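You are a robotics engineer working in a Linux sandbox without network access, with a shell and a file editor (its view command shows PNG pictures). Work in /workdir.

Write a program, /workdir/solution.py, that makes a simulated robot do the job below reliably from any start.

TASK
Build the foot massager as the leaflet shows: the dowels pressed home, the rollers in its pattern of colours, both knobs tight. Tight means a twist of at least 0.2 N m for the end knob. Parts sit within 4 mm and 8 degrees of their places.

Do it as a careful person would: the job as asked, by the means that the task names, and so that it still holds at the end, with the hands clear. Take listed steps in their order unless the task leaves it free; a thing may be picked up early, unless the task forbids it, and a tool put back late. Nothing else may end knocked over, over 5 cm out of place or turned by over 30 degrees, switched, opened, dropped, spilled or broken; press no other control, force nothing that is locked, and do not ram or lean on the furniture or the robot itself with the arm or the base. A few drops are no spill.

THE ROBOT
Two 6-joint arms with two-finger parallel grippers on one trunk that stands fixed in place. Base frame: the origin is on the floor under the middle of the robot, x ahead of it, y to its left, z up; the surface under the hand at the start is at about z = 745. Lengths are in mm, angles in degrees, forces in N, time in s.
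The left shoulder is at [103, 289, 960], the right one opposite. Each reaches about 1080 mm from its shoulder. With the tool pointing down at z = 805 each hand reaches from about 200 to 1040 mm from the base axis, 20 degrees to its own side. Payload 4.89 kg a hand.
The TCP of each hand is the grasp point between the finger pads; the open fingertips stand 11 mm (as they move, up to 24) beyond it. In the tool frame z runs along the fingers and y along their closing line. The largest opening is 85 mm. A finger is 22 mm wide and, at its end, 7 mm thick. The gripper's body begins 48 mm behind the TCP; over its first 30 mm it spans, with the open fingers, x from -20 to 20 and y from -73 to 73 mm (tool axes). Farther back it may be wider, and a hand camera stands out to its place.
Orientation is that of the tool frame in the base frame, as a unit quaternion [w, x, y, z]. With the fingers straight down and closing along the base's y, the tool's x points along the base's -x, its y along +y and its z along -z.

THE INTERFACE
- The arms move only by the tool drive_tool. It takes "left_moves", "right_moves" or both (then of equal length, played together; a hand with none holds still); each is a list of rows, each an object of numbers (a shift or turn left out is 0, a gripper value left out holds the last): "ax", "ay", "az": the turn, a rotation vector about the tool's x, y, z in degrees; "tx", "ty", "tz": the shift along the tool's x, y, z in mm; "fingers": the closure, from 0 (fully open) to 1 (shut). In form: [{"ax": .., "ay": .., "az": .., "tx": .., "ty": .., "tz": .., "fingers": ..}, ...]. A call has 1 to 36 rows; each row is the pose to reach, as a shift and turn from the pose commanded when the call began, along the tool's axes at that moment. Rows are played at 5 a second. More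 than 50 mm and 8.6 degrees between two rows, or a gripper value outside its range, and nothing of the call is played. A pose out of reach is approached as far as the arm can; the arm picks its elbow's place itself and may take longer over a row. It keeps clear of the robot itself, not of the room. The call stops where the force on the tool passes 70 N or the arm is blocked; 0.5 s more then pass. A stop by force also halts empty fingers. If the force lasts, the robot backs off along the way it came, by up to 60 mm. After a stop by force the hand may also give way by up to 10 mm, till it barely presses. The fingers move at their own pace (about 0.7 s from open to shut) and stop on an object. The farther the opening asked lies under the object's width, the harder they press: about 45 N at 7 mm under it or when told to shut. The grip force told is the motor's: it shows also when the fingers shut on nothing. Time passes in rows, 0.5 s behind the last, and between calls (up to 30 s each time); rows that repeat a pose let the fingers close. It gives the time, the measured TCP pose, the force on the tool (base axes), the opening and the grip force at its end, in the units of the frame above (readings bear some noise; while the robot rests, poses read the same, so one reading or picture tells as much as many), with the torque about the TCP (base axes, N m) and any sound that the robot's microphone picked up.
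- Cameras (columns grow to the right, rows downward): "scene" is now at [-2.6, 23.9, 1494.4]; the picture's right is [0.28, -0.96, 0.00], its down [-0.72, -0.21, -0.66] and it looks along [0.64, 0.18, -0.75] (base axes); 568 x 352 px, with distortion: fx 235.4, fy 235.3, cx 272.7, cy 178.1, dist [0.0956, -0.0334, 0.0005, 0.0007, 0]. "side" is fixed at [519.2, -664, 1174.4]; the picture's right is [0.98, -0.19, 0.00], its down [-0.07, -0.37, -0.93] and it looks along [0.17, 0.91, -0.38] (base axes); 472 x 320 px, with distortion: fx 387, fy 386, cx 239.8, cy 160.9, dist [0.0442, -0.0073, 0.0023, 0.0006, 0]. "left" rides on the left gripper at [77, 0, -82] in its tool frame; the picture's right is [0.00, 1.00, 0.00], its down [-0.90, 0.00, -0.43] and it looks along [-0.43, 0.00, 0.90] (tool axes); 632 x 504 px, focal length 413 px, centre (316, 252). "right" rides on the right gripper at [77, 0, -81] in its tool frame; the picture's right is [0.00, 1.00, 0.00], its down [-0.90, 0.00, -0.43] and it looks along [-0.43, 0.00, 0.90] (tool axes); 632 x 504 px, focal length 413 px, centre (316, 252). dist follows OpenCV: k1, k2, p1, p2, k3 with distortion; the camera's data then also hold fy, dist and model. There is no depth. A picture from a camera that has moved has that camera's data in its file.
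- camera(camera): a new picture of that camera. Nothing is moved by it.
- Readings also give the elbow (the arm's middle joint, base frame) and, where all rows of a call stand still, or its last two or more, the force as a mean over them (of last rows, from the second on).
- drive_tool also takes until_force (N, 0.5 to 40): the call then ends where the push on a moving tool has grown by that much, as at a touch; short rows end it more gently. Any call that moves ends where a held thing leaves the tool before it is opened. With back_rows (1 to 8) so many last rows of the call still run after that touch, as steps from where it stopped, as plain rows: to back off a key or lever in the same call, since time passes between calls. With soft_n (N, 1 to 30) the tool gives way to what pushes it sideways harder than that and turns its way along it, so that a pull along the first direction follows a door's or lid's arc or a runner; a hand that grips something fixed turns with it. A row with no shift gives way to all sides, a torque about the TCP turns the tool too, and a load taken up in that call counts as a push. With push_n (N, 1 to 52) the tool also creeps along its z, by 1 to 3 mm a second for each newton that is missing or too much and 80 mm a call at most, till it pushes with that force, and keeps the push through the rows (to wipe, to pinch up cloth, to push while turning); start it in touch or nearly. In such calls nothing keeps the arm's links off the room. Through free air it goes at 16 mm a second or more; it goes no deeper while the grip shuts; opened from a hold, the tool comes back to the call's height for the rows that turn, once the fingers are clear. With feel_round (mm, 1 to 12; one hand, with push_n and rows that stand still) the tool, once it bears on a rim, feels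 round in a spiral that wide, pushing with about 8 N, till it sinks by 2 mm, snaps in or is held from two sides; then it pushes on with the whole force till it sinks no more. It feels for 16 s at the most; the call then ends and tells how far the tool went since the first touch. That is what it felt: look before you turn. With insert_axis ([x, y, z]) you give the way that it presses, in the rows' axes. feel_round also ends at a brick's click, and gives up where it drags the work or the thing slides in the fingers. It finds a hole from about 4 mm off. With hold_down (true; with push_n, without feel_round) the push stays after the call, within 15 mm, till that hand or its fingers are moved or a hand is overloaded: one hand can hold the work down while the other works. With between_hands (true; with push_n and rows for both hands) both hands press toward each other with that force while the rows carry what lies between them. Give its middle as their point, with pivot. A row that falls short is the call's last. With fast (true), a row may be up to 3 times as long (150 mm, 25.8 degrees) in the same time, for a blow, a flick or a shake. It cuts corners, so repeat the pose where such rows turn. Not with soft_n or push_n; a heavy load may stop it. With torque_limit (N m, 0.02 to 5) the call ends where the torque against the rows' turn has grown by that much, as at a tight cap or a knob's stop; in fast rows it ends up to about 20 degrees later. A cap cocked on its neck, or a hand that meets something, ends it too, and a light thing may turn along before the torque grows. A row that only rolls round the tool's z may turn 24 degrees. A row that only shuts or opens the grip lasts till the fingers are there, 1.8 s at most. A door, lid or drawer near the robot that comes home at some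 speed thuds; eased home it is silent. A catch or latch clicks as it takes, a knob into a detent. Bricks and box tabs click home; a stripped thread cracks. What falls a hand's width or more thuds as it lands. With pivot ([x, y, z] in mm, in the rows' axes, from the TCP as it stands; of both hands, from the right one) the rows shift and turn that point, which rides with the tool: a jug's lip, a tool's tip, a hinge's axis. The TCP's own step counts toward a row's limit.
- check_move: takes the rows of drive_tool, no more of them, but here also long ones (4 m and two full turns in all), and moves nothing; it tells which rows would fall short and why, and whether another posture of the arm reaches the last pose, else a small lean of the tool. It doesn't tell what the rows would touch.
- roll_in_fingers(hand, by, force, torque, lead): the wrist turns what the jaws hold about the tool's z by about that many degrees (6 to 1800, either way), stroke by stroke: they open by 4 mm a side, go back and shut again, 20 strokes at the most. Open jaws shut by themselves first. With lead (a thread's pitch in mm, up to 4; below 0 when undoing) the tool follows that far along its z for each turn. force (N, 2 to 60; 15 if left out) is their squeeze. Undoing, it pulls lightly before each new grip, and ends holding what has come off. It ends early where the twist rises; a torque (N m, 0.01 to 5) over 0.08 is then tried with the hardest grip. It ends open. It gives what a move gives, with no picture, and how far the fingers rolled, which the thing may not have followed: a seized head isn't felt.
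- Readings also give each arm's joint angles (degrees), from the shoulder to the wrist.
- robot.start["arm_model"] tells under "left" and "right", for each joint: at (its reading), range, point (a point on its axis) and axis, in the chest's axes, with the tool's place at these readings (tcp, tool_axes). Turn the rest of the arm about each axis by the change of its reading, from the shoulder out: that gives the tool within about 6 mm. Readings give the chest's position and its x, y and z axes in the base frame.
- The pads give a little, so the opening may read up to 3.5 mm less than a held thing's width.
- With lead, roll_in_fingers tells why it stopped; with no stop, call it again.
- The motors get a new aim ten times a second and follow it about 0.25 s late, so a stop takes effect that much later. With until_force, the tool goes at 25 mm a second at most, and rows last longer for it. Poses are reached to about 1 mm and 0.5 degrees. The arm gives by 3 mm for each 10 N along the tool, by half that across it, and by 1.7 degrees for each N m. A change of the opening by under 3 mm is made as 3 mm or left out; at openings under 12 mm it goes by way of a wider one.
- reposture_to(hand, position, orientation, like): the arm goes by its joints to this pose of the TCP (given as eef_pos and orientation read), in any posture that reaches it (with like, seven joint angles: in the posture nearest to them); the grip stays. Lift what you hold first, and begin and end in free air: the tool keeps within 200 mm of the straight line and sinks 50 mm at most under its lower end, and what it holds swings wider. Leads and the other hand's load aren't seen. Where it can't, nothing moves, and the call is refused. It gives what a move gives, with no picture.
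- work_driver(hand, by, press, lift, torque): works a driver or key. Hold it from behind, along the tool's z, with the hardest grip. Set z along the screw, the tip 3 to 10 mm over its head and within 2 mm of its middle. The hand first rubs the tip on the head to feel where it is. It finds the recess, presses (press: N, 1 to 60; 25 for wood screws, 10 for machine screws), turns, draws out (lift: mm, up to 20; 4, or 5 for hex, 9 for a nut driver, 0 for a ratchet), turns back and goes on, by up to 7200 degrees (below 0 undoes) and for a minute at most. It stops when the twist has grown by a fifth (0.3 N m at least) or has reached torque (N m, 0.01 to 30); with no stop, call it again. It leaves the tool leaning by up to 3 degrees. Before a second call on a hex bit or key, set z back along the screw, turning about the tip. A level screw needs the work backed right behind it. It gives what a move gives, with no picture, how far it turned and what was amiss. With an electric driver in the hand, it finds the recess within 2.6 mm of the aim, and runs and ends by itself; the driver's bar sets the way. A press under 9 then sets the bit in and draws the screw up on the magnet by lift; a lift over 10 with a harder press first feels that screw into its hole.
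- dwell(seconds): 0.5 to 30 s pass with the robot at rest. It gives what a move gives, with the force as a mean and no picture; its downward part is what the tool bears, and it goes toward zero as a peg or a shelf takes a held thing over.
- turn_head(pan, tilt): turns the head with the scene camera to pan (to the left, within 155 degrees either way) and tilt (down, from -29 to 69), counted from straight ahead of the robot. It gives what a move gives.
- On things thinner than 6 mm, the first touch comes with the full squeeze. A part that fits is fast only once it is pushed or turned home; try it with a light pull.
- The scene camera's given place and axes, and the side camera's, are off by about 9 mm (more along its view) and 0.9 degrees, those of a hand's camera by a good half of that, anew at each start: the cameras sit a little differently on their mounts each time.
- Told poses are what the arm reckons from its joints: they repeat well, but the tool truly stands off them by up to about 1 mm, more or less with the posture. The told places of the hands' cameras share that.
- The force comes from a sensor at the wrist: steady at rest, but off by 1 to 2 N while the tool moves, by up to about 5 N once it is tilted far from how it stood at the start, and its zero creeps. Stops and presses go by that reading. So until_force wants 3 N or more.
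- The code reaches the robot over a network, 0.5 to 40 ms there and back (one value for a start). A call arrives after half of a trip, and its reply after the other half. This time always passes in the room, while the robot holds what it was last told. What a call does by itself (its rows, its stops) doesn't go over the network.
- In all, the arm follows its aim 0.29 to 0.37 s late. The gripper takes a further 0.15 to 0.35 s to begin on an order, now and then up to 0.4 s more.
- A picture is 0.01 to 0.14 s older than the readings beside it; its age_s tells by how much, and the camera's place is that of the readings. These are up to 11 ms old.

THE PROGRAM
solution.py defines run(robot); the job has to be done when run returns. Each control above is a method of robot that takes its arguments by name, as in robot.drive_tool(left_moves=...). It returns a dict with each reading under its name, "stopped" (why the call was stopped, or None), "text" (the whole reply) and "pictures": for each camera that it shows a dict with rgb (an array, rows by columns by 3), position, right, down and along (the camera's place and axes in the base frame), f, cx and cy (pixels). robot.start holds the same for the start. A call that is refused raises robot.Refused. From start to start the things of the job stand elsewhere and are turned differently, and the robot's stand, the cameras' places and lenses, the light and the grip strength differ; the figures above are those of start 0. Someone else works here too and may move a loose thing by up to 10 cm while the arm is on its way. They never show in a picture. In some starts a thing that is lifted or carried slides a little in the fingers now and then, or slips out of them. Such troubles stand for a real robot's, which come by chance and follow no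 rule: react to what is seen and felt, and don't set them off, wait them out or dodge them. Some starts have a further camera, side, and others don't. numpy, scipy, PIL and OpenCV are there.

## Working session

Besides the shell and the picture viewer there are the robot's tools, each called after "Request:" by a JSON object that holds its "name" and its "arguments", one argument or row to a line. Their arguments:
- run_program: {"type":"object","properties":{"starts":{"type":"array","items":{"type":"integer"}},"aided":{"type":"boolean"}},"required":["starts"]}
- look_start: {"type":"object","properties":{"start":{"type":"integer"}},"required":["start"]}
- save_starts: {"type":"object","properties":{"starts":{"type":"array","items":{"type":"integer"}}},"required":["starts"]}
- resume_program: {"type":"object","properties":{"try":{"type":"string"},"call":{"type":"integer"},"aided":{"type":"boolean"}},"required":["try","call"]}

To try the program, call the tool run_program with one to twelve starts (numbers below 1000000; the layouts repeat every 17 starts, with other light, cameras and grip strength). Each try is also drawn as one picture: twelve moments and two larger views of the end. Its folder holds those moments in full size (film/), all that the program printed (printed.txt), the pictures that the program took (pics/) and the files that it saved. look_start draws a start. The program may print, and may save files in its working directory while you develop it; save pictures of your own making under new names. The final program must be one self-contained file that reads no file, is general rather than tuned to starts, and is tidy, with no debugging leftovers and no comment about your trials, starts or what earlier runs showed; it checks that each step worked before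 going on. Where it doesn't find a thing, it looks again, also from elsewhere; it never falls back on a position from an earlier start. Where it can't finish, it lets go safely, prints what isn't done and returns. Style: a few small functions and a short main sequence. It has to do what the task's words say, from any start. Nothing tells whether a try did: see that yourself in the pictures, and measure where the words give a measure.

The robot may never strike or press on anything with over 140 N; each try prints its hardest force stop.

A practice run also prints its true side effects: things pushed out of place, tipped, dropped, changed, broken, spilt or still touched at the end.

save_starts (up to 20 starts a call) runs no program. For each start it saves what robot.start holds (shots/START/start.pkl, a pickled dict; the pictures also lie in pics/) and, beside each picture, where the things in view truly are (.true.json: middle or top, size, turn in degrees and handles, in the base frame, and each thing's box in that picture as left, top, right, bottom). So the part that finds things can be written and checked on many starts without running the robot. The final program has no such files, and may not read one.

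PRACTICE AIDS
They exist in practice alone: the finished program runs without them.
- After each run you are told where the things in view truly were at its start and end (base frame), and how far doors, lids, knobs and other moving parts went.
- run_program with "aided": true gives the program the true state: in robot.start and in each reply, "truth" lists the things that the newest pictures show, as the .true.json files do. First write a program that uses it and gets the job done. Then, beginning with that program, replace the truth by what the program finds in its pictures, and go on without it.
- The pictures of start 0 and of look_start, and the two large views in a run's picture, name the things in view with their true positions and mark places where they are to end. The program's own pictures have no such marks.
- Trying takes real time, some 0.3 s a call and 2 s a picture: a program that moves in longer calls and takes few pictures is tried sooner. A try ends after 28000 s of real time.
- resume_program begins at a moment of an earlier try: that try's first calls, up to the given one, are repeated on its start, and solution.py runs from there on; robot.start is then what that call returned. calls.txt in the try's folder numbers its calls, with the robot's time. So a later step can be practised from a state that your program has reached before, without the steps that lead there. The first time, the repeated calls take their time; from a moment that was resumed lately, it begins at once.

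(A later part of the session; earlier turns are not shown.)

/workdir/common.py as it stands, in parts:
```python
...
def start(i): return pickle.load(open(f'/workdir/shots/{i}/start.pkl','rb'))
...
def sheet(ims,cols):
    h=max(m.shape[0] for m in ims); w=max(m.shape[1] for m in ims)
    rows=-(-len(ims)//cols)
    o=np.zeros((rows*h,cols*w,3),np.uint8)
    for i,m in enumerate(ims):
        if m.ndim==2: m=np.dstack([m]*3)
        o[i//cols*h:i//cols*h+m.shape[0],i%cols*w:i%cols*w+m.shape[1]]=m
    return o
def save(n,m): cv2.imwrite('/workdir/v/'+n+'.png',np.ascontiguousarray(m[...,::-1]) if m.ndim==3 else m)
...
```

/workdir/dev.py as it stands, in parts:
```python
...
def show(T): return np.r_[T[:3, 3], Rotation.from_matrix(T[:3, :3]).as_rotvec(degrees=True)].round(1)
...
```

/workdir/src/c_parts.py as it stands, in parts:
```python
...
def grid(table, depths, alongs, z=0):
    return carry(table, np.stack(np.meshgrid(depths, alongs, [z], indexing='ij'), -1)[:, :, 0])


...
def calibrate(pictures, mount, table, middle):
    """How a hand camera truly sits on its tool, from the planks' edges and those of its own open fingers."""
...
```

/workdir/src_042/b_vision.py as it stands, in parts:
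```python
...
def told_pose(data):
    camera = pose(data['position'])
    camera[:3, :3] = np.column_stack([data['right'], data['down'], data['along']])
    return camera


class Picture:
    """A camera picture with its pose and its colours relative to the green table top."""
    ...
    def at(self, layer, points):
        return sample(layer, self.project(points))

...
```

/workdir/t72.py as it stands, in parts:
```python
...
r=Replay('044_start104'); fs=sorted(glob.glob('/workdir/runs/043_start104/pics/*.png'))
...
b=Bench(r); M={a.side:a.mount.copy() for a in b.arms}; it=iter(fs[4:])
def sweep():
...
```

```bash
cd /workdir; cat src/f_job.py
```

```text
# ---------------------------------------------------------------- the job

STEPS = ([Part('dowel', pose((x, 0, DOWEL_TOP - 143))) for x in DOWELS]
         + [Part(kind, pose((x, 0, BASE_TOP + 30 * n))) for n, layer in enumerate(STUDDED_LAYERS) for kind, x in zip(layer, DOWELS)]
         + [Part(kind, pose((x, 0, BASE_TOP + 40 * n))) for n, layer in enumerate(RIBBED_LAYERS) for kind, x in zip(layer, RODS)]
         + [Part('rail', pose(UP * SHOULDER))] + [Part('knob', pose((x, 0, SHOULDER + 16))) for x in RODS])

# The heights of a part's underside where it first meets the frame, and where it is surely on its way.
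ENTRY = {'dowel': (BASE_TOP, BASE_TOP - 3.5), 'red': (DOWEL_TOP, DOWEL_TOP - 10), 'brown': (DOWEL_TOP, DOWEL_TOP - 10),
         'ribbed': (ROD_TOP, SHOULDER - 10), 'rail': (ROD_TOP, SHOULDER + 4), 'knob': (ROD_TOP, ROD_TOP + 4)}
# How a part is felt in: mm a row, the forces at which to stop in turn, how many places are tried and how far apart.
Feel = namedtuple('Feel', 'speed forces places spacing')
FEEL = {'dowel': Feel(1.5, [14, 18], 13, 1.7), 'red': Feel(5, [9], 13, 2.3), 'brown': Feel(5, [9], 13, 2.3),
        'ribbed': Feel(4, [10], 13, 2.3), 'rail': Feel(1.5, [4, 12], 19, 1.2), 'knob': Feel(2, [5], 7, 2)}
HONEYCOMB = sorted((i * heading(0) + j * heading(60) for i, j in product(range(-2, 3), repeat=2)), key=np.linalg.norm)


def best_take(bench, arm, part, tilt):
    return bench.best_pose(arm, part, tilt, part.pose, TABLE + 240, bench.posts(ignoring=part))


def best_put(bench, arm, step, tilt):
    """The best way to hold a part on the frame, as far down its peg as the hand has room."""
    if step.kind == 'knob' and tilt or step.kind == 'rail' and tilt < -14:
        return Choice(np.inf, None)
    goal, posts = bench.on_frame(step), bench.posts()
    heights = np.arange(0, max(ENTRY[step.kind][1] - step.place[2] - 8, 1), 10)
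    ways = [(bench.best_pose(arm, goal, tilt, raised(goal.pose, height), TABLE + 240, posts), height) for height in heights]
    return min((Choice(way.cost + height / 3, way.tool) for way, height in ways), key=cost_of)


def cost_of(choice):
    return choice[0]


def close_looks(bench, arm, part, tool):
    """Pictures of a part: first from over it, then from two other sides, since something tall may hide it."""
    yield arm.look()
    yield from filter(None, (bench.view(arm, part.place, yaw_and_tilt(tool)[0] + turn, TABLE + 240) for turn in (90, -90)))


def pick(bench, arm, part, tool):
    """Takes a loose part, after a close look at it."""
    say(' pick', part.kind, part.fallen, part.place, arm.side, np.round(yaw_and_tilt(tool)))  # DEV
    above, others = raised(tool, 90), bench.others(part)
    bench.use(arm).travel(above, part.span + 16)
    before = part.place  # DEV
    if not any(part.confirmed([picture], (16, 8, 4, 2)) for picture in close_looks(bench, arm, part, tool)):
        say('  unseen', round(part.share, 2))  # DEV
        raise Setback(f'a {part.kind} part was no longer in its place')
    say('  seen', round(part.share, 2), part.place - before)  # DEV
    if arm.tool[2, 3] > above[2, 3] + 10:
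        arm.travel(above, part.span + 16)
    yaw, tilt = yaw_and_tilt(tool)
    upright = part.pose @ pose(turn=UP * part.symmetry * round((yaw - yaw_of(part.pose)) / part.symmetry))
    tool = upright @ inverse(grip_on(part, tilt))
    if arm.move(tool, until_force=6) and arm.tool[2, 3] > tool[2, 3] + 4:
        raise Setback(f'the fingers met something on the way to a {part.kind} part')
    arm.shut()
    say('  gap', arm.gap, show(inverse(grip_on(part, tilt)) @ inverse(arm.tool) @ upright))  # DEV
    if not part.width - 3 < arm.gap < part.span + 3:
        raise Setback(f'the fingers missed a {part.kind} part')
    bench.parts, arm.held, arm.grip = others, part, inverse(arm.tool) @ upright
    arm.grip[1, 3] = grip_on(part, tilt)[1, 3]
    part.pose, arm.first_grip, arm.tilt = upright, arm.grip, round(tilt)
    arm.move(raised(arm.tool, 30), step=15)
    arm.rise(arm.safe_height())


def put_down(bench, arm, tool):
    """Stands the held part on the table, or a dowel in its stand."""
    part = arm.held
    level = part.place[2] if part.kind == 'dowel' else TABLE
    tool = raised(tool, level - (tool @ arm.grip)[2, 3])
    arm.travel(raised(tool, 40))
    arm.move(raised(tool, -6), step=10, until_force=4)
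    bench.parts.append(Part(part.kind, pose([*place_of(arm.load())[:2], level], UP * (yaw_of(arm.load()) - part.turn)), part.fallen))
    say('  down', part.kind, show(arm.load()), arm.force)  # DEV
    arm.open(part.span + 14)
    arm.rise(arm.safe_height())


def put_back(bench, arm):
    put_down(bench, arm, best_take(bench, arm, arm.held, arm.tilt).tool)


def free_spots(bench, part):
    places = grid(bench.table, np.arange(70, 380, 50), np.arange(bench.middle - 400, min(bench.middle + 400, -120), 50))
    spots = [Part(part.kind, pose(place, UP * yaw), part.fallen)
             for place in places.reshape(-1, 3) for yaw in range(0, part.symmetry, 45)]
    posts = bench.posts(ignoring=part)
    return [spot for spot in spots if (spot.distance_to(posts) - posts[:, 2]).min() > 22]


def relay(bench, parts, user, user_tilt):
    """Moves one of some parts, by whatever hold gets it, to a free spot where an arm can take it with a tilt."""
    ways = [(best_take(bench, arm, hold, tilt).cost + 2 * (hold.span - hold.width) + abs(hold.grip_along)
             + 8 * bench.holds_tried.count((arm, tilt)), hold, arm, tilt)
            for part in parts for hold in part.holds() for arm in bench.arms for tilt in TILTS]
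    cost, hold, arm, tilt = min(ways, key=cost_of)
    spots = [(best_take(bench, arm, spot.regarded(hold.turn, hold.grip_along), tilt), spot)
             for spot in free_spots(bench, hold) if np.isfinite(cost)]
    cost, tool = min(((way.cost + best_take(bench, user, spot, user_tilt).cost + np.linalg.norm(spot.place - hold.place) / 50,
                       way.tool) for way, spot in spots), key=cost_of, default=(np.inf, None))
    say(' relay', hold.turn, hold.span, hold.grip_along, min(ways, key=cost_of)[0], cost)  # DEV
    bench.sought = hold.place
    if np.isinf(cost) or hold.kind == 'dowel' and not hold.fallen:
        raise Setback(f'no {hold.kind} part could be reached')
    bench.holds_tried.append((arm, tilt))
    pick(bench, arm, hold, best_take(bench, arm, hold, tilt).tool)
    put_down(bench, arm, tool)
    bench.sought = None
    return bench.parts[-1]


def take(bench, parts, uses):
    """Takes one of some parts by a hold (arm, tilt) whose use costs little, if need be by way of a free spot."""
    uses = {hold: cost + 5 * (hold[0] is not bench.working) + 8 * bench.holds_tried.count(hold)
            for hold, cost in uses.items() if np.isfinite(cost)}
    if not uses:
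        raise Setback('the frame was out of reach')
    ways = [(best_take(bench, arm, part, tilt).cost + use + np.linalg.norm(part.place - bench.frame.place) / 25, part, arm, tilt)
            for part in parts for (arm, tilt), use in uses.items()]
    cost, part, arm, tilt = min(ways, key=cost_of)
    say(' cost', np.round(cost))  # DEV
    if np.isinf(cost) or part.leans:
        arm, tilt = min(uses, key=uses.get)
        part = relay(bench, parts, arm, tilt)
    bench.holds_tried.append((arm, tilt))
    pick(bench, arm, part, best_take(bench, arm, part, tilt).tool)
    return arm


def stand_up(bench, part, step):
    """Turns a fallen part a quarter turn back: the hand takes it tilted one way and is then tilted the other.

    The part is stood on the table for a fresh hold, but a dowel stays in the hand.
    """
    stays = part.kind == 'dowel'
    arm = take(bench, [part], {(arm, 50): best_put(bench, arm, step, -40).cost if stays else 0 for arm in bench.arms})
    arm.held, arm.tilt = Part(part.kind, arm.held.pose, part.fallen - 1), arm.tilt - 90
    arm.grip = arm.first_grip = arm.grip @ toppled(part.kind, part.fallen) @ inverse(toppled(part.kind, arm.held.fallen))
    if not stays:
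        put_aside(bench, arm)


def put_aside(bench, arm):
    """Puts the held part on a free spot near where it was."""
    ways = [(best_take(bench, arm, spot, arm.tilt), np.linalg.norm(spot.place - arm.held.place))
            for spot in free_spots(bench, arm.held)]
    cost, tool = min(((way.cost + distance / 50, way.tool) for way, distance in ways), key=cost_of, default=(np.inf, None))
    if np.isinf(cost):
        raise Setback('there was no free spot on the table')
    put_down(bench, arm, tool)


def fetch(bench, step):
    """Gets an upright part for a step into a hand that can fit it. One that has fallen onto the frame comes first."""
    for arm in bench.arms:
        if arm.held and arm.held.fallen:
            put_aside(bench, arm)
    while not (holders := [arm for arm in bench.arms if arm.held]):
        parts = [part for part in bench.parts if part.kind == step.kind]
        if not parts:
            raise Setback(f'no {step.kind} part was found')
        parts = [part for part in parts if bench.frame.distance_to(part.place) < 15] or parts
        if upright := [part for part in parts if not part.fallen]:
            take(bench, upright, {(arm, tilt): best_put(bench, arm, step, tilt).cost for arm, tilt in product(bench.arms, TILTS)})
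        else:
            stand_up(bench, max(parts, key=lambda part: part.share), step)
    return holders[0]


def aim(bench, arm, step, tool):
    """Looks at the frame and the held part together; returns the pose at which to let the part go."""
    yaw, tilt = yaw_and_tilt(tool)
    goal = inverse(bench.frame.pose) @ tool @ grip_on(step, tilt)
    spots = [(50, 75), (-50, 75), (-50, -75), (50, -75)] if step.kind == 'rail' else [step.place[:2]]
    views = []
    for spot in carry(bench.frame.pose, [(x, y, ENTRY[step.kind][0]) for x, y in spots]):
        tools = [viewpoint(spot + ahead * heading(yaw), yaw, tilt, height)
                 for height in (TABLE + 240, arm.safe_height()) for ahead in (0, 20, -20)]
        costs = bench.costs(arm, tools, arm.spheres(), bench.posts())
        views.append(Choice(costs.min(), tools[costs.argmin()]))
    pictures = []
    for view in [view for view in views if np.isfinite(view.cost)] or views[:1]:
        arm.travel(view.tool)
        pictures.append(arm.look())
    if not bench.measure_frame(pictures):
        raise Setback('the frame was no longer in its place')
    return bench.frame.pose @ goal


def gauge(bench, arm, hole):
    """Touches the frame beside a hole with the held dowel. That tells better than a picture how far it has slid."""
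    arm.grip = arm.first_grip
    spots = [pose(aside * bench.frame.pose[:3, 1]) @ hole for aside in (15, -15)]
    spot = spots[bench.costs(arm, spots @ inverse(arm.grip), hand_spheres(arm.gap), bench.posts()).argmin()]
    arm.travel(raised(spot, 30) @ inverse(arm.grip))
    if not arm.bring(raised(spot, -18), step=2, until_force=FEEL['dowel'].forces[0]):
        raise Setback('the dowel did not meet the frame')
    slid = arm.load()[2, 3] - spot[2, 3]
    say('  gauge', round(slid, 1), arm.force)  # DEV
    arm.grip = inverse(arm.tool) @ raised(arm.load(), -slid)
    arm.bring(raised(spot, 10))
    arm.look()


def feel_in(arm, goal, entry, entered):
    """Lowers the held part from its entry height toward a pose. Where it does not enter, it is lifted clear again."""
    hover, feel = raised(goal, entry + 4 - goal[2, 3]), FEEL[arm.held.kind]
    arm.line_up(hover)
    weight = arm.force[2]
    for force in feel.forces:
        touched = arm.bring(raised(goal, -3), step=feel.speed, until_force=force)
        say('  try', touched, show(inverse(goal) @ arm.load()), 'z', round(arm.load()[2, 3] - TABLE, 1), arm.force)  # DEV
        if not touched or arm.load()[2, 3] > (entry + entered) / 2:
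            break
    if arm.load()[2, 3] < entered:
        return True
    arm.look()
    arm.bring(hover)
    jammed = arm.force[2] < weight - 5
    if jammed:
        say('  JAMMED', arm.force)  # DEV
        arm.bring(goal, step=feel.speed, until_force=20)
    return jammed


def nudges(kind):
    """The changes of a part's pose to try, the likeliest first. The rail has to meet two rods, so it is also twisted."""
    feel, twists = FEEL[kind], (0, .7, -.7) if kind == 'rail' else (0,)
    return [pose(feel.spacing * spot, UP * twist) for twist in twists for spot in HONEYCOMB[:feel.places]]


def set_on(bench, arm, step):
    """Lowers the held part into its hole or onto its pegs, feeling for the way in."""
    put = best_put(bench, bench.use(arm), step, arm.tilt)
    if np.isinf(put.cost):
        put_back(bench, arm)
        raise Setback('the frame was out of reach')
    goal = aim(bench, arm, step, put.tool)
    entry, entered = (bench.frame.place[2] + height for height in ENTRY[step.kind])
    say(' put', np.round(yaw_and_tilt(put.tool)), 'at', place_of(goal))  # DEV
    if step.kind == 'dowel':
        gauge(bench, arm, raised(goal, entry - goal[2, 3]))
    else:
        arm.travel(raised(goal, entry + 15 - goal[2, 3]) @ inverse(arm.grip))
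    if not any(feel_in(arm, goal @ nudge, entry, entered) for nudge in nudges(step.kind)):
        if step.kind in ('red', 'brown', 'rail'):
            put_back(bench, arm)
            for dowel in STEPS[:2]:
                straighten(bench, dowel)
        raise Setback(f'a {step.kind} part would not go on')
    if step.kind == 'knob':
        start_thread(arm)
    arm.open(step.width + 14)
    arm.rise(arm.safe_height())


def upright_hold(bench, step):
    """The arm that best reaches a fitted part from straight above, and its tool pose there."""
    ways = [(best_put(bench, arm, step, 0), arm) for arm in bench.arms]
    way, arm = min(ways, key=lambda way: way[0].cost + 5 * (way[1] is not bench.working))
    if np.isinf(way.cost):
        raise Setback(f'the {step.kind} was out of reach')
    return bench.use(arm), way.tool


def height_on_frame(bench, step):
    """Looks how far the part of a step stands above its place on the frame; None if it is not there."""
    top = bench.on_frame(step).place + UP * step.height
    views = (bench.view(arm, top, yaw_and_tilt(arm.tool)[0], TABLE + 240)
             for arm in sorted(bench.arms, key=lambda arm: arm is not bench.working))
    picture = next(filter(None, views), None)
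    if not picture or not bench.measure_frame([picture], [step]) and not bench.measure_frame([picture]):
        raise Setback('the frame was not seen in its place')
    picture = bench.seen_from_above(picture, bench.frame.pose, bench.fitted, step.place[2] + step.height)
    spread = {'dowel': (1, 1, 2, 1, 1, 0), 'knob': (1, 1, 4, 0, 0, 0)}.get(step.kind, (1, 1, 1, 0, 0, 0))
    expected = bench.on_frame(step).pose
    found, share = locate([(picture, step.on_frame)], expected, spread, (12, 6, 2) if step.kind == 'knob' else (4, 2))
    say('  on', round(share, 2), show(inverse(expected) @ found))  # DEV
    return found[2, 3] - expected[2, 3] if share > .52 else None


def on_dowel(bench, dowel):
    """The arm and the tool pose at which shut fingertips stand on a dowel that is home."""
    arm, tool = upright_hold(bench, dowel)
    return arm, pose(carry(bench.frame.pose, [*dowel.place[:2], DOWEL_TOP + fingertip(0)]) - place_of(tool)) @ tool


def press_home(bench, dowel):
    """Presses a dowel down with the shut fingertips, a little harder each time and without drifting aside."""
    arm, tool = on_dowel(bench, dowel)
    arm.travel(raised(tool, 20), 0)
    arm.move(raised(tool, -5), step=3, until_force=5)
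    say('  touch', place_of(arm.tool) - place_of(tool), arm.force)  # DEV
    for _ in range(14):
        proud = arm.tool[2, 3] - tool[2, 3]
        if arm.force[2] > 48 or proud < -4:
            break
        arm.move(raised(tool, proud - 2.5))
        say('  press', place_of(arm.tool) - place_of(tool), arm.force, arm.heard)  # DEV
    arm.move(raised(tool, 20))
    if proud < -4 or proud > 2.3 and not any('snap' in hand.heard for hand in bench.arms):
        raise Setback('a dowel did not go home')


def straighten(bench, dowel):
    """A dowel has play in its hole. A pinch at its top from two sides sets it upright."""
    arm, tool = on_dowel(bench, dowel)
    crossed = [tool @ pose(turn=UP * angle) for angle in (90, -90)]
    for pinch in tool, crossed[bench.costs(arm, crossed, hand_spheres(34)).argmin()]:
        arm.travel(raised(pinch, 15), 34)
        if not arm.move(raised(pinch, -9), until_force=6):
            arm.shut()
            say('  pinch', arm.gap, arm.force)  # DEV
            arm.open(34)
    arm.rise(arm.safe_height())


def turn(arm, by, rate, **options):
    rows = math.ceil(abs(by) / rate)
    arm.drive([{'az': by * (n + 1) / rows} for n in range(rows)], **options)
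    say('  turn', round(by), place_of(arm.tool), round(float(arm.posture(arm.tool)[2])), arm.force, arm.moment, arm.gap, bool(arm.stopped))  # DEV
    return bool(arm.stopped)


def start_thread(arm):
    turn(arm, 160 - arm.posture(arm.tool)[2], 15, push_n=4, torque_limit=.12)


def regrip(arm, tool, roll):
    """Opens, rolls the wrist back to an angle and grips the knob again, no lower than a tool pose."""
    place = [*tool[:2, 3], max(arm.tool[2, 3], tool[2, 3])]
    arm.open(40, lift=5)
    turn(arm, roll - arm.posture(arm.tool)[2], 24)
    arm.move(tool_pose(place, yaw_and_tilt(arm.tool)[0], 0))
    arm.shut()
    if abs(arm.gap - KINDS['knob'].width) > 3:
        raise Setback('the fingers missed a knob')


def tighten(bench, step):
    """Screws a knob down stroke by stroke. Pressing on it keeps the frame from turning along."""
    arm, tool = upright_hold(bench, step)
    arm.travel(raised(tool, 30), 40)
    arm.move(raised(tool, 6), until_force=5)
    tight = False
    for _ in range(12):
        regrip(arm, tool, -160)
        if turn(arm, 320, 9, push_n=10, torque_limit=.15):
            regrip(arm, tool, 0)
            arm.drive([{}] * 6, push_n=16)
            if tight := turn(arm, 28, .8, push_n=16, torque_limit=.38) or arm.moment[2] > .32:
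                break
    arm.open(42, lift=5)
    arm.rise(arm.safe_height())
    height = height_on_frame(bench, step)
    if not tight or height is None or height > 5:
        raise Setback('a knob did not come down tight')


def clear_hands(bench):
    for arm in bench.arms:
        if not arm.held and arm.gap < 75:
            arm.open(min(arm.gap + 12, 85))
        arm.rise(arm.safe_height())


def do_step(bench, step):
    """Fits a part and makes it fast. After a setback it takes stock of the table and tries again."""
    bench.holds_tried, bench.sought = [], None
    for arm in bench.arms:
        arm.heard = ''
    for attempt in range(10):
        try:
            if attempt:
                clear_hands(bench)
            if attempt or not bench.frame:
                bench.survey(step.kind)
                say('  survey', dict(__import__('collections').Counter(p.kind for p in bench.parts)))  # DEV
            if not attempt or any(arm.held for arm in bench.arms) or height_on_frame(bench, step) is None:
                set_on(bench, fetch(bench, step), step)
                if height_on_frame(bench, step) is None:
                    raise Setback(f'a {step.kind} part did not stay in its place')
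            if step.kind == 'dowel':
                press_home(bench, step)
                straighten(bench, step)
            if step.kind == 'knob':
                tighten(bench, step)
            bench.fitted.append(step)
            return True
        except (Setback, bench.robot.Refused) as setback:
            say('SETBACK', len(bench.robot.calls), setback)  # DEV
            print('Setback:', setback)
    return False


def leave(bench):
    """Puts back what is still held and takes the hands away."""
    for arm in bench.arms:
        with suppress(Setback, bench.robot.Refused):
            if arm.held:
                put_down(bench, arm, arm.held.pose @ inverse(arm.grip))
            clear_hands(bench)
            bench.park(arm)


def run(robot):
    bench = Bench(robot)
    for step in STEPS:
        say('STEP', step.kind, step.place, 'call', len(robot.calls), 't', robot.t)  # DEV
        if not do_step(bench, step):
            print('Not done:', ', '.join(step.kind for step in STEPS[len(bench.fitted):]))
            break
    leave(bench)
```

```bash
cd /workdir; cat dev.py; echo ----; cat t72.py; echo ----; cat t75.py; echo ----; cat t78.py; echo ---; cat surv.py; echo ---; cat devlog.py; echo; cat ed.py; ls shots; ls runs | tail -30
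```

```text
from common import *
import sys,time
for f in sorted(glob.glob('/workdir/src/*.py')): exec(compile(open(f).read(),f,'exec'))
np.set_printoptions(suppress=True,precision=2,linewidth=220)
def overlay(pic,items,k=2,g=1.4):
    im=zoom(pic.data['rgb'],k,g); im[cv2.resize(pic.shown,None,fx=k,fy=k,interpolation=0)==0]//=2
    for T,outl in items:
        for b,c in outl:
            e=trace(pic,inverse(pic.pose)@T,b,c,2)
            h=cv2.convexHull(((pic.project(carry(T,b))+.5)*k*16).astype('i4')); cv2.polylines(im,[h],True,(255,255,0),1,cv2.LINE_AA,4)
            for u in e.pixels: cv2.circle(im,tuple(((u+.5)*k).astype(int)),1,(255,0,255),-1)
    return im
def say(*a): print(*a)
def show(T): return np.r_[T[:3, 3], Rotation.from_matrix(T[:3, :3]).as_rotvec(degrees=True)].round(1)
def true_frame(T): return None
class Replay:
    class Refused(Exception): pass
    class End(BaseException): pass
    def __init__(s,run):
        s.start,s.calls=pickle.load(open(f'/workdir/runs/{run}/calls.pkl','rb')); s.n=0; s.truth=None
    def reply(s,n):
        o=dict(s.calls[n][2])
        if o.get('pictures'): o['pictures']={k:dict(p,rgb=cv2.imdecode(p['rgb'],1)) for k,p in o['pictures'].items()}
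        return o
    def __getattr__(s,name):
        def call(**kw):
            if s.n>=len(s.calls) or s.calls[s.n][0]!=name: raise s.End(f'diverged at {s.n}')
            s.n+=1; o=s.reply(s.n-1); s.truth=o.get('truth') or s.truth; s.t=o.get('t',0); return o
        return call
----
from dev import *
r=Replay('044_start104'); fs=sorted(glob.glob('/workdir/runs/043_start104/pics/*.png'))
def load(f): return dict(json.load(open(f[:-4]+'.json')),rgb=cv2.imread(f)[...,::-1].copy())
r.start=dict(r.start,pictures={k:load(f'/workdir/runs/043_start104/pics/000_{k}.png') for k in r.start['pictures']})
b=Bench(r); M={a.side:a.mount.copy() for a in b.arms}; it=iter(fs[4:])
def sweep():
    V={}
    for a in b.arms:
        V[a]=[]
        for _ in range(6):
            f=next(it); assert a.side in f,f
            d=load(f); a.tool=told_pose(d)@inverse(M[a.side]); a.gap=85
            class R:
                def camera(s,camera): return {'pictures':{camera:d}}
            a.robot=R(); V[a].append(a.look())
    global VV; VV=V
    return V
b.sweep=sweep
if __name__=='__main__':
  for n in range(3):
    try: b.survey('dowel'); print('ok'); break
    except Setback as e: print(e)
    print(show(b.table))
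----
from t72 import *
import t72,dev
T0=b.table.copy(); plain=b.sweep; V=plain(); rng=np.random.default_rng(int(sys.argv[1])); base={id(p):p.tool.copy() for v in V.values() for p in v}
def sweep():
    for a,v in V.items():
        a.mount=M[a.side].copy()
        for p in v: p.tool=base[id(p)]@pose(rng.normal(0,.3,3),rng.normal(0,.06,3)); p.pose=p.tool@a.mount
    return V
b.sweep=sweep
for n in range(28):
    b.table[:]=T0; b.strangers=None; out=[]; dev.say=lambda *a: out.append(a[5] if 'calib' in a[0] else [round(float(x[1]),2) for x in a[1]])
    try: b.survey('dowel'); print('ok',end=' ')
    except Setback as e: print(e,end=' ')
    print(show(b.table)[[0,1,5]],out)
----
from t72 import *
import t72,dev
dev.say=lambda *a:None
T0=b.table.copy(); V=b.sweep(); rng=np.random.default_rng(int(sys.argv[1])); base={id(p):p.tool.copy() for v in V.values() for p in v}
for n in range(int(sys.argv[2])):
    for a,v in V.items():
        for p in v: p.tool=base[id(p)]@pose(rng.normal(0,.3,3),rng.normal(0,.06,3)); p.pose=p.tool@M[a.side]
for a in b.arms: calibrate(V[a],M[a.side],b.table,b.middle)
pictures=sum(V.values(),[])
depths, alongs = np.arange(100, 1400, 5.), np.arange(-1200, 1200, 5.)
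for yaw in np.arange(-2,2.1,1):
    points = grid(pose(UP * TABLE,UP*yaw), depths, alongs)
    g=np.max([p.at(p.table*p.shown*np.minimum(p.light,1)**2, points) for p in pictures], 0)
    s=g.sum(1); rise=s[3:]-s[:-3]; k=np.argsort(-rise)[:3]; print(yaw,depths[k]+7.5,rise[k].round(),g.max(),g.min(),np.isnan(g).sum())
---

def run(robot):
    bench = Bench(robot)
    try:
        bench.survey('dowel')
        say('  survey', dict(__import__('collections').Counter(p.kind for p in bench.parts)))
    except Setback as e: say('SETBACK', e)
---


# ---- dev logging
import pickle, time, traceback
LOG = open('log.txt', 'w')
def say(*a): print(*a, file=LOG, flush=True)
np.set_printoptions(suppress=True, precision=2, linewidth=250)
def show(T): return np.r_[T[:3, 3], Rotation.from_matrix(T[:3, :3]).as_rotvec(degrees=True)].round(1)
def true_frame(T):
    for t in REC.truth or []:
        if 'frame' in t['name']: return np.r_[T[:2, 3] - t['centre'][:2], wrap(2 * (yaw_of(T) - t['yaw'])) / 2].round(1)
class Recorder:
    def __init__(s, robot):
        s.r, s.start, s.Refused, s.calls, s.truth, s.t = robot, robot.start, robot.Refused, [], None, 0
    def __getattr__(s, name):
        def call(**kw):
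            o = getattr(s.r, name)(**kw); rec = dict(o); s.t = o.get('t', s.t)
            if o.get('truth'): s.truth = o['truth']
            if o.get('pictures'):
                rec['pictures'] = {k: dict(p, rgb=cv2.imencode('.png', p['rgb'], [cv2.IMWRITE_PNG_COMPRESSION, 1])[1]) for k, p in o['pictures'].items()}
            s.calls.append((name, kw, rec))
            if o.get('heard') or (o.get('stopped') and 'as much as was asked' not in o['stopped']): say('   !', len(s.calls), round(s.t), name, o.get('heard'), (o.get('stopped') or '')[:120])
            for k in o:
                if 'leant' in k or 'out of reach' in k: say('   ! leant/reach', len(s.calls), k, str(o[k])[:100])
            return o
        return call
real_run = run
def run(robot):
    global REC
    REC = Recorder(robot)
    try: real_run(REC)
    except Exception: say(traceback.format_exc()); print('CRASH')
    finally: pickle.dump((robot.start, REC.calls), open('calls.pkl', 'wb'))

def sub(f,a,b,new):
    s=open(f).read(); i=s.index(a); j=s.index(b,i) if b else len(s); open(f,'w').write(s[:i]+new+s[j:])
def rep(f,a,b):
    s=open(f).read(); assert a in s,a; open(f,'w').write(s.replace(a,b))
A,B,C,D,E,F=['/workdir/src/'+n+'.py' for n in 'a_head b_vision c_parts d_arm e_bench f_job'.split()]
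0
1
10
11
12
13
14
15
16
2
3
4
5
6
7
8
9
028_start45
028_start47
028_start48
028_start49
028_start52
029_start47
030_start47
031_start41
031_start44
031_start45
031_start47
031_start48
031_start52
032_start41
033_start41
034_start44
035_start45
036_start48
037_start41
038_start45
039_start100
039_start101
039_start102
039_start103
040_start101
041_start102
042_start100
043_start104
043_start105
044_start104
```

```bash
cd /workdir; cat common.py; cat grab.py; cat why.py; cat t6.py
```

```text
import pickle,cv2,numpy as np,json,glob
def start(i): return pickle.load(open(f'/workdir/shots/{i}/start.pkl','rb'))
def truth(i):
    th={}
    for f in glob.glob(f'/workdir/shots/{i}/pics/*.true.json'):
        for t in json.load(open(f))['things']: th[(t['name'],tuple(t['centre']))]=t
    return list(th.values())
def sheet(ims,cols):
    h=max(m.shape[0] for m in ims); w=max(m.shape[1] for m in ims)
    rows=-(-len(ims)//cols)
    o=np.zeros((rows*h,cols*w,3),np.uint8)
    for i,m in enumerate(ims):
        if m.ndim==2: m=np.dstack([m]*3)
        o[i//cols*h:i//cols*h+m.shape[0],i%cols*w:i%cols*w+m.shape[1]]=m
    return o
def save(n,m): cv2.imwrite('/workdir/v/'+n+'.png',np.ascontiguousarray(m[...,::-1]) if m.ndim==3 else m)
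def zoom(m,k,g=1.0): return cv2.resize(np.clip(m*float(g),0,255).astype(np.uint8),None,fx=k,fy=k,interpolation=cv2.INTER_CUBIC)
def data(i):
    f=sorted(glob.glob(f'/workdir/runs/00[34]_start{i}/shots.pkl'))
    return pickle.load(open(f[-1],'rb')) if f else None
HAVE=[0,1,2,3,4,5,6,7,8,10,11,12]
# replays a run with the solution.py it was made with; returns every look with its state
from common import *
import dev,sys,os
def grab(run):
    f=f'/workdir/runs/{run}/looks.pkl'
    if os.path.exists(f): return pickle.load(open(f,'rb'))
    src=open(f'/workdir/runs/{run}/solution.py').read().split('# ---- dev logging')[0]
    g={'say':lambda *a:None,'show':dev.show,'true_frame':lambda T:None}; exec(src,g)
    r=dev.Replay(run); out=[]; B=[]
    oi=g['Bench'].__init__
    def init(s,*a): B.append(s); oi(s,*a)
    g['Bench'].__init__=init
    ol=g['Arm'].look
    def look(s,*a):
        grip=None if s.grip is None else s.grip.copy(); p=ol(s,*a); b=B[0]
        out.append(dict(n=r.n,side=s.side,mount=s.mount,tool=s.tool,gap=s.gap,held=s.held and s.held.kind,grip=grip,fn=sys._getframe(1).f_code.co_name,
            frame=b.frame and b.frame.pose,fitted=[(q.kind,q.pose) for q in b.fitted],parts=[(q.kind,q.pose) for q in b.parts],truth=r.truth,
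            part=(lambda q:q and (q.kind,q.pose))(sys._getframe(1).f_locals.get('part'))))
        return p
    g['Arm'].look=look
    r.t=0
    class R(dev.Replay):
        pass
    try: g['run'](r)
    except BaseException as e: print('replay end',repr(e),r.n,len(r.calls))
    pickle.dump(out,open(f,'wb')); return out
_R={}
def pic(run,L,fingers=False):
    if run not in _R: _R[run]=dev.Replay(run)
    return dev.Picture(_R[run].reply(L['n']-1)['pictures'][L['side']],L['mount'],L['tool'])  # runs 019 on
# why.py RUN N kind: bench of a recorded run (its own code) at call N; top view + per-hold limits
import sys,pickle,numpy as np,dev,cv2
from common import *
def bench_at(run,nmax):
    src=open(f'/workdir/runs/{run}/solution.py').read().split('# ---- dev logging')[0]
    g={'say':lambda *a:None,'show':dev.show,'true_frame':lambda T:None,'print':lambda *a:None}; exec(src,g)
    r=dev.Replay(run); r.calls=r.calls[:nmax]; r.t=0; B=[]; oi=g['Bench'].__init__
    def init(s,*a): B.append(s); oi(s,*a)
    g['Bench'].__init__=init
    try: g['run'](r)
    except dev.Replay.End as e: pass
    return g,r,B[0]
def top(b,centre,half=200,k=2):
    im=np.full((2*half*k,2*half*k,3),255,np.uint8); P=lambda x,y:(int((centre[1]-y+half)*k),int((centre[0]-x+half)*k))
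    for x,y,r,t in sorted(b.posts().tolist(),key=lambda p:p[3]):
        v=int(np.clip(230-(t-745)*1.2,0,255)); cv2.circle(im,P(x,y),int(r*k),(v,v,255),-1)
    for p in b.parts:
        cv2.polylines(im,[cv2.convexHull(np.array([P(*q[:2]) for q in dev.carry(p.pose,p.body(0))]))],True,(255,0,0),1)
    return im
if __name__=='__main__':
    g,r,b=bench_at(sys.argv[1],int(sys.argv[2]))
    for p in b.parts: print(p.kind,p.fallen,p.place,round(g['yaw_of'](p.pose)),round(p.share,2))
    part=[p for p in b.parts if p.kind==sys.argv[3]][0]
    best=min(b.map.pictures,key=lambda p:np.linalg.norm(p.project(part.place)-(316,170)))
    save('a',sheet([top(b,part.place,125),dev.overlay(best,[(part.pose,part.outlines)],1)],2))
from t5 import *
from collections import Counter
for i in map(int,sys.argv[1:]) if sys.argv[1:] else HAVE:
    t=time.time()
    sc=Picture(start(i)['pictures']['scene']); tb=find_table([sc],np.arange(-70,70,2)); mid=kit_middle(sc,tb)
    D=[p for p in data(i) if p['tag']=='survey']; P=[mk(p) for p in D]
    planks=list(Survey(P,tb,mid).candidates('frame',[]))[:2]; t1=time.time()-t
    for side in ('left','right'):
        Q=[a for a,p in zip(P,D) if p['side']==side]
        if not Q: continue
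        m,x,sup=calibrate(Q,planks)
        print('  ',side,len(Q),x[:7],'diff',(x[:6]-C[i,side][:6]) if (i,side) in C else None,round(sup[0],2),round(min(sup),2))
        for a in Q: a.pose=a.told@m
    t2=time.time()-t
    tb=find_table(P,yaw_of(tb)+np.arange(-2,2.1,.5)); S=Survey(P,tb,mid); planks=S.planks(); parts=planks+S.loose_parts(planks)
    T=truth(i); errs=[]
    for th in T:
        k=[k for k in KINDS if k in th['name'].split()][0]
        errs.append(min([np.linalg.norm(p.place[:2]-th['centre'][:2]) for p in parts if p.kind==k]+[999]))
    print(i,dict(Counter(p.kind for p in parts)),'err',round(max(errs),1),round(np.mean(errs),1),'t',round(t1),round(t2),round(time.time()-t))
    if sys.argv[1:]:
        for p in parts: print(p.kind,p.place,round(getattr(p,'share',0),2),np.array(getattr(p,'tint',0)))
        save('a',sheet([overlay(a,[(p.pose,p.outlines) for p in parts],1.5) for a in P[:4]+P[-2:]],2))
```

```bash
cd /workdir; cat > t79.py <<'EOF'
from t72 import *
import dev
dev.say=lambda *a:None
V=b.sweep()
for a in b.arms: calibrate(V[a],M[a.side],b.table,b.middle)
pictures=sum(V.values(),[])
print(show(b.table),b.middle)
depths, alongs = np.arange(-300, 700, 2.5), np.arange(-1500, 300, 2.5)
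pts=grid(b.table,depths,alongs)
g1=np.max([p.at(p.table*p.shown*np.minimum(p.light,1)**2, pts) for p in pictures], 0)
g2=np.max([p.at(p.table*p.shown, pts) for p in pictures], 0)
seen=np.max([p.at(p.shown, pts) for p in pictures], 0)
sc=Picture(d:=r.start['pictures']['scene'],told_pose(d))
im=sc.at(sc.rgb,pts)
f=lambda g:(g[::-1,::-1]*255).astype('u1')
save('a',sheet([f(g1),f(.25*seen+.75*g2),im[::-1,::-1].clip(0,255).astype('u1'),d['rgb']],2))
EOF
python3 t79.py
```

```text
[577.5 627.5 745.    0.    0.    0. ] -455.0
```

View /workdir/v/a.png

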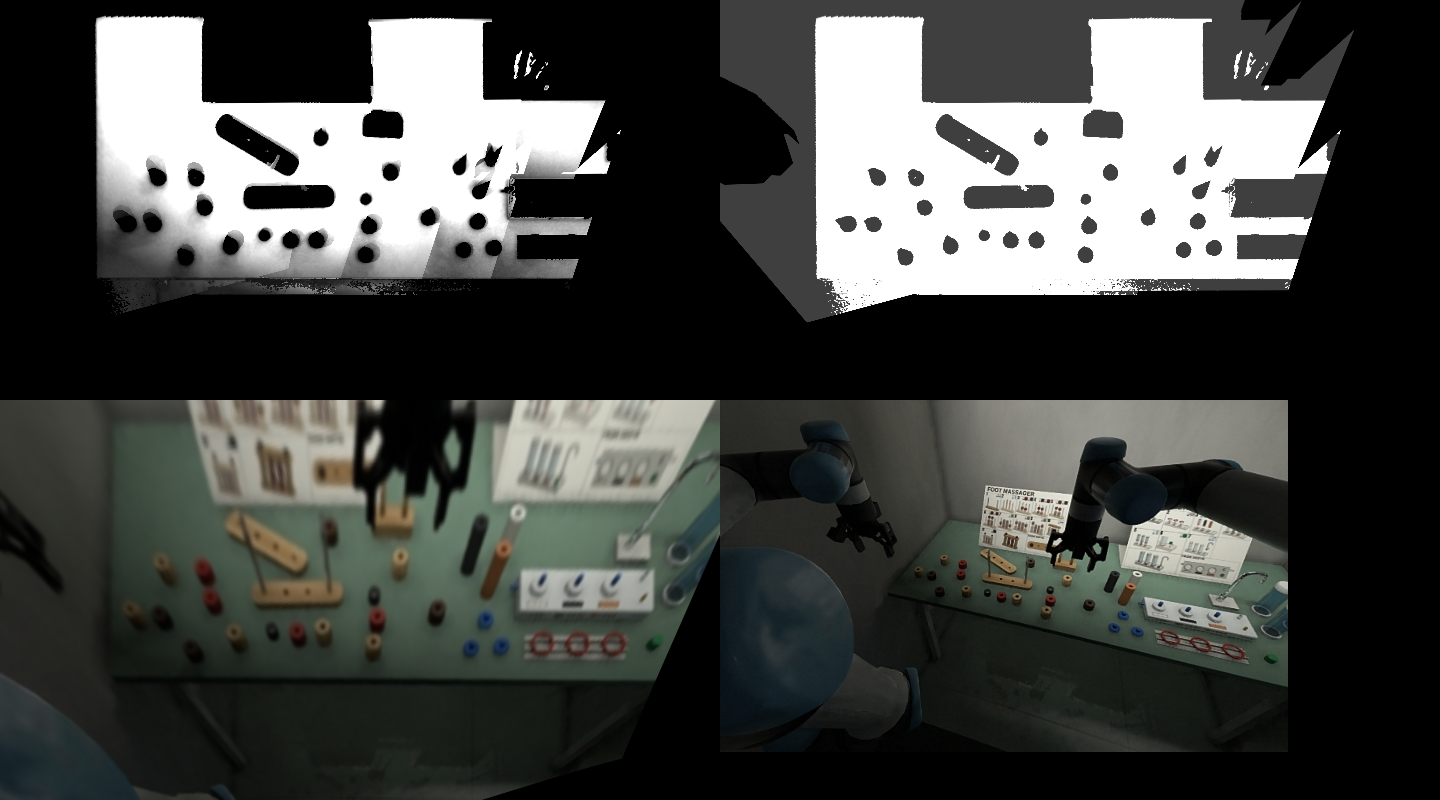

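Request:
{"name": "save_starts", "arguments": {
  "starts": [200,201,202,203,204,205,206,207,208,209,210,211,212,213,214,215,216,217,218,219]
}}

```text
shots/200: start.pkl, pics/000_scene.true.json, pics/000_right.true.json, pics/000_left.true.json, pics/000_side.true.json
shots/201: start.pkl, pics/000_scene.true.json, pics/000_right.true.json, pics/000_left.true.json, pics/000_side.true.json
shots/202: start.pkl, pics/000_scene.true.json, pics/000_right.true.json, pics/000_left.true.json, pics/000_side.true.json
shots/203: start.pkl, pics/000_scene.true.json, pics/000_right.true.json, pics/000_left.true.json, pics/000_side.true.json
shots/204: start.pkl, pics/000_scene.true.json, pics/000_right.true.json, pics/000_left.true.json, pics/000_side.true.json
shots/205: start.pkl, pics/000_scene.true.json, pics/000_right.true.json, pics/000_left.true.json, pics/000_side.true.json
shots/206: start.pkl, pics/000_scene.true.json, pics/000_right.true.json, pics/000_left.true.json, pics/000_side.true.json
shots/207: start.pkl, pics/000_scene.true.json, pics/000_right.true.json, pics/000_left.true.json, pics/000_side.true.json
shots/208: start.pkl, pics/000_scene.true.json, pics/000_right.true.json, pics/000_left.true.json, pics/000_side.true.json
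shots/209: start.pkl, pics/000_scene.true.json, pics/000_right.true.json, pics/000_left.true.json, pics/000_side.true.json
shots/210: start.pkl, pics/000_scene.true.json, pics/000_right.true.json, pics/000_left.true.json, pics/000_side.true.json
shots/211: start.pkl, pics/000_scene.true.json, pics/000_right.true.json, pics/000_left.true.json, pics/000_side.true.json
shots/212: start.pkl, pics/000_scene.true.json, pics/000_right.true.json, pics/000_left.true.json, pics/000_side.true.json
shots/213: start.pkl, pics/000_scene.true.json, pics/000_right.true.json, pics/000_left.true.json, pics/000_side.true.json
shots/214: start.pkl, pics/000_scene.true.json, pics/000_right.true.json, pics/000_left.true.json, pics/000_side.true.json
shots/215: start.pkl, pics/000_scene.true.json, pics/000_right.true.json, pics/000_left.true.json, pics/000_side.true.json
shots/216: start.pkl, pics/000_scene.true.json, pics/000_right.true.json, pics/000_left.true.json, pics/000_side.true.json
shots/217: start.pkl, pics/000_scene.true.json, pics/000_right.true.json, pics/000_left.true.json, pics/000_side.true.json
shots/218: start.pkl, pics/000_scene.true.json, pics/000_right.true.json, pics/000_left.true.json, pics/000_side.true.json
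shots/219: start.pkl, pics/000_scene.true.json, pics/000_right.true.json, pics/000_left.true.json, pics/000_side.true.json
```

Request:
{"name": "save_starts", "arguments": {
  "starts": [220,221,222,223,224,225,226,227,228,229,230,231,232,233,234,235,236,237,238,239]
}}

```text
shots/220: start.pkl, pics/000_scene.true.json, pics/000_right.true.json, pics/000_left.true.json, pics/000_side.true.json
shots/221: start.pkl, pics/000_scene.true.json, pics/000_right.true.json, pics/000_left.true.json, pics/000_side.true.json
shots/222: start.pkl, pics/000_scene.true.json, pics/000_right.true.json, pics/000_left.true.json, pics/000_side.true.json
shots/223: start.pkl, pics/000_scene.true.json, pics/000_right.true.json, pics/000_left.true.json, pics/000_side.true.json
shots/224: start.pkl, pics/000_scene.true.json, pics/000_right.true.json, pics/000_left.true.json, pics/000_side.true.json
shots/225: start.pkl, pics/000_scene.true.json, pics/000_right.true.json, pics/000_left.true.json, pics/000_side.true.json
shots/226: start.pkl, pics/000_scene.true.json, pics/000_right.true.json, pics/000_left.true.json, pics/000_side.true.json
shots/227: start.pkl, pics/000_scene.true.json, pics/000_right.true.json, pics/000_left.true.json, pics/000_side.true.json
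shots/228: start.pkl, pics/000_scene.true.json, pics/000_right.true.json, pics/000_left.true.json, pics/000_side.true.json
shots/229: start.pkl, pics/000_scene.true.json, pics/000_right.true.json, pics/000_left.true.json, pics/000_side.true.json
shots/230: start.pkl, pics/000_scene.true.json, pics/000_right.true.json, pics/000_left.true.json, pics/000_side.true.json
shots/231: start.pkl, pics/000_scene.true.json, pics/000_right.true.json, pics/000_left.true.json, pics/000_side.true.json
shots/232: start.pkl, pics/000_scene.true.json, pics/000_right.true.json, pics/000_left.true.json, pics/000_side.true.json
shots/233: start.pkl, pics/000_scene.true.json, pics/000_right.true.json, pics/000_left.true.json, pics/000_side.true.json
shots/234: start.pkl, pics/000_scene.true.json, pics/000_right.true.json, pics/000_left.true.json, pics/000_side.true.json
shots/235: start.pkl, pics/000_scene.true.json, pics/000_right.true.json, pics/000_left.true.json, pics/000_side.true.json
shots/236: start.pkl, pics/000_scene.true.json, pics/000_right.true.json, pics/000_left.true.json, pics/000_side.true.json
shots/237: start.pkl, pics/000_scene.true.json, pics/000_right.true.json, pics/000_left.true.json, pics/000_side.true.json
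shots/238: start.pkl, pics/000_scene.true.json, pics/000_right.true.json, pics/000_left.true.json, pics/000_side.true.json
shots/239: start.pkl, pics/000_scene.true.json, pics/000_right.true.json, pics/000_left.true.json, pics/000_side.true.json
```

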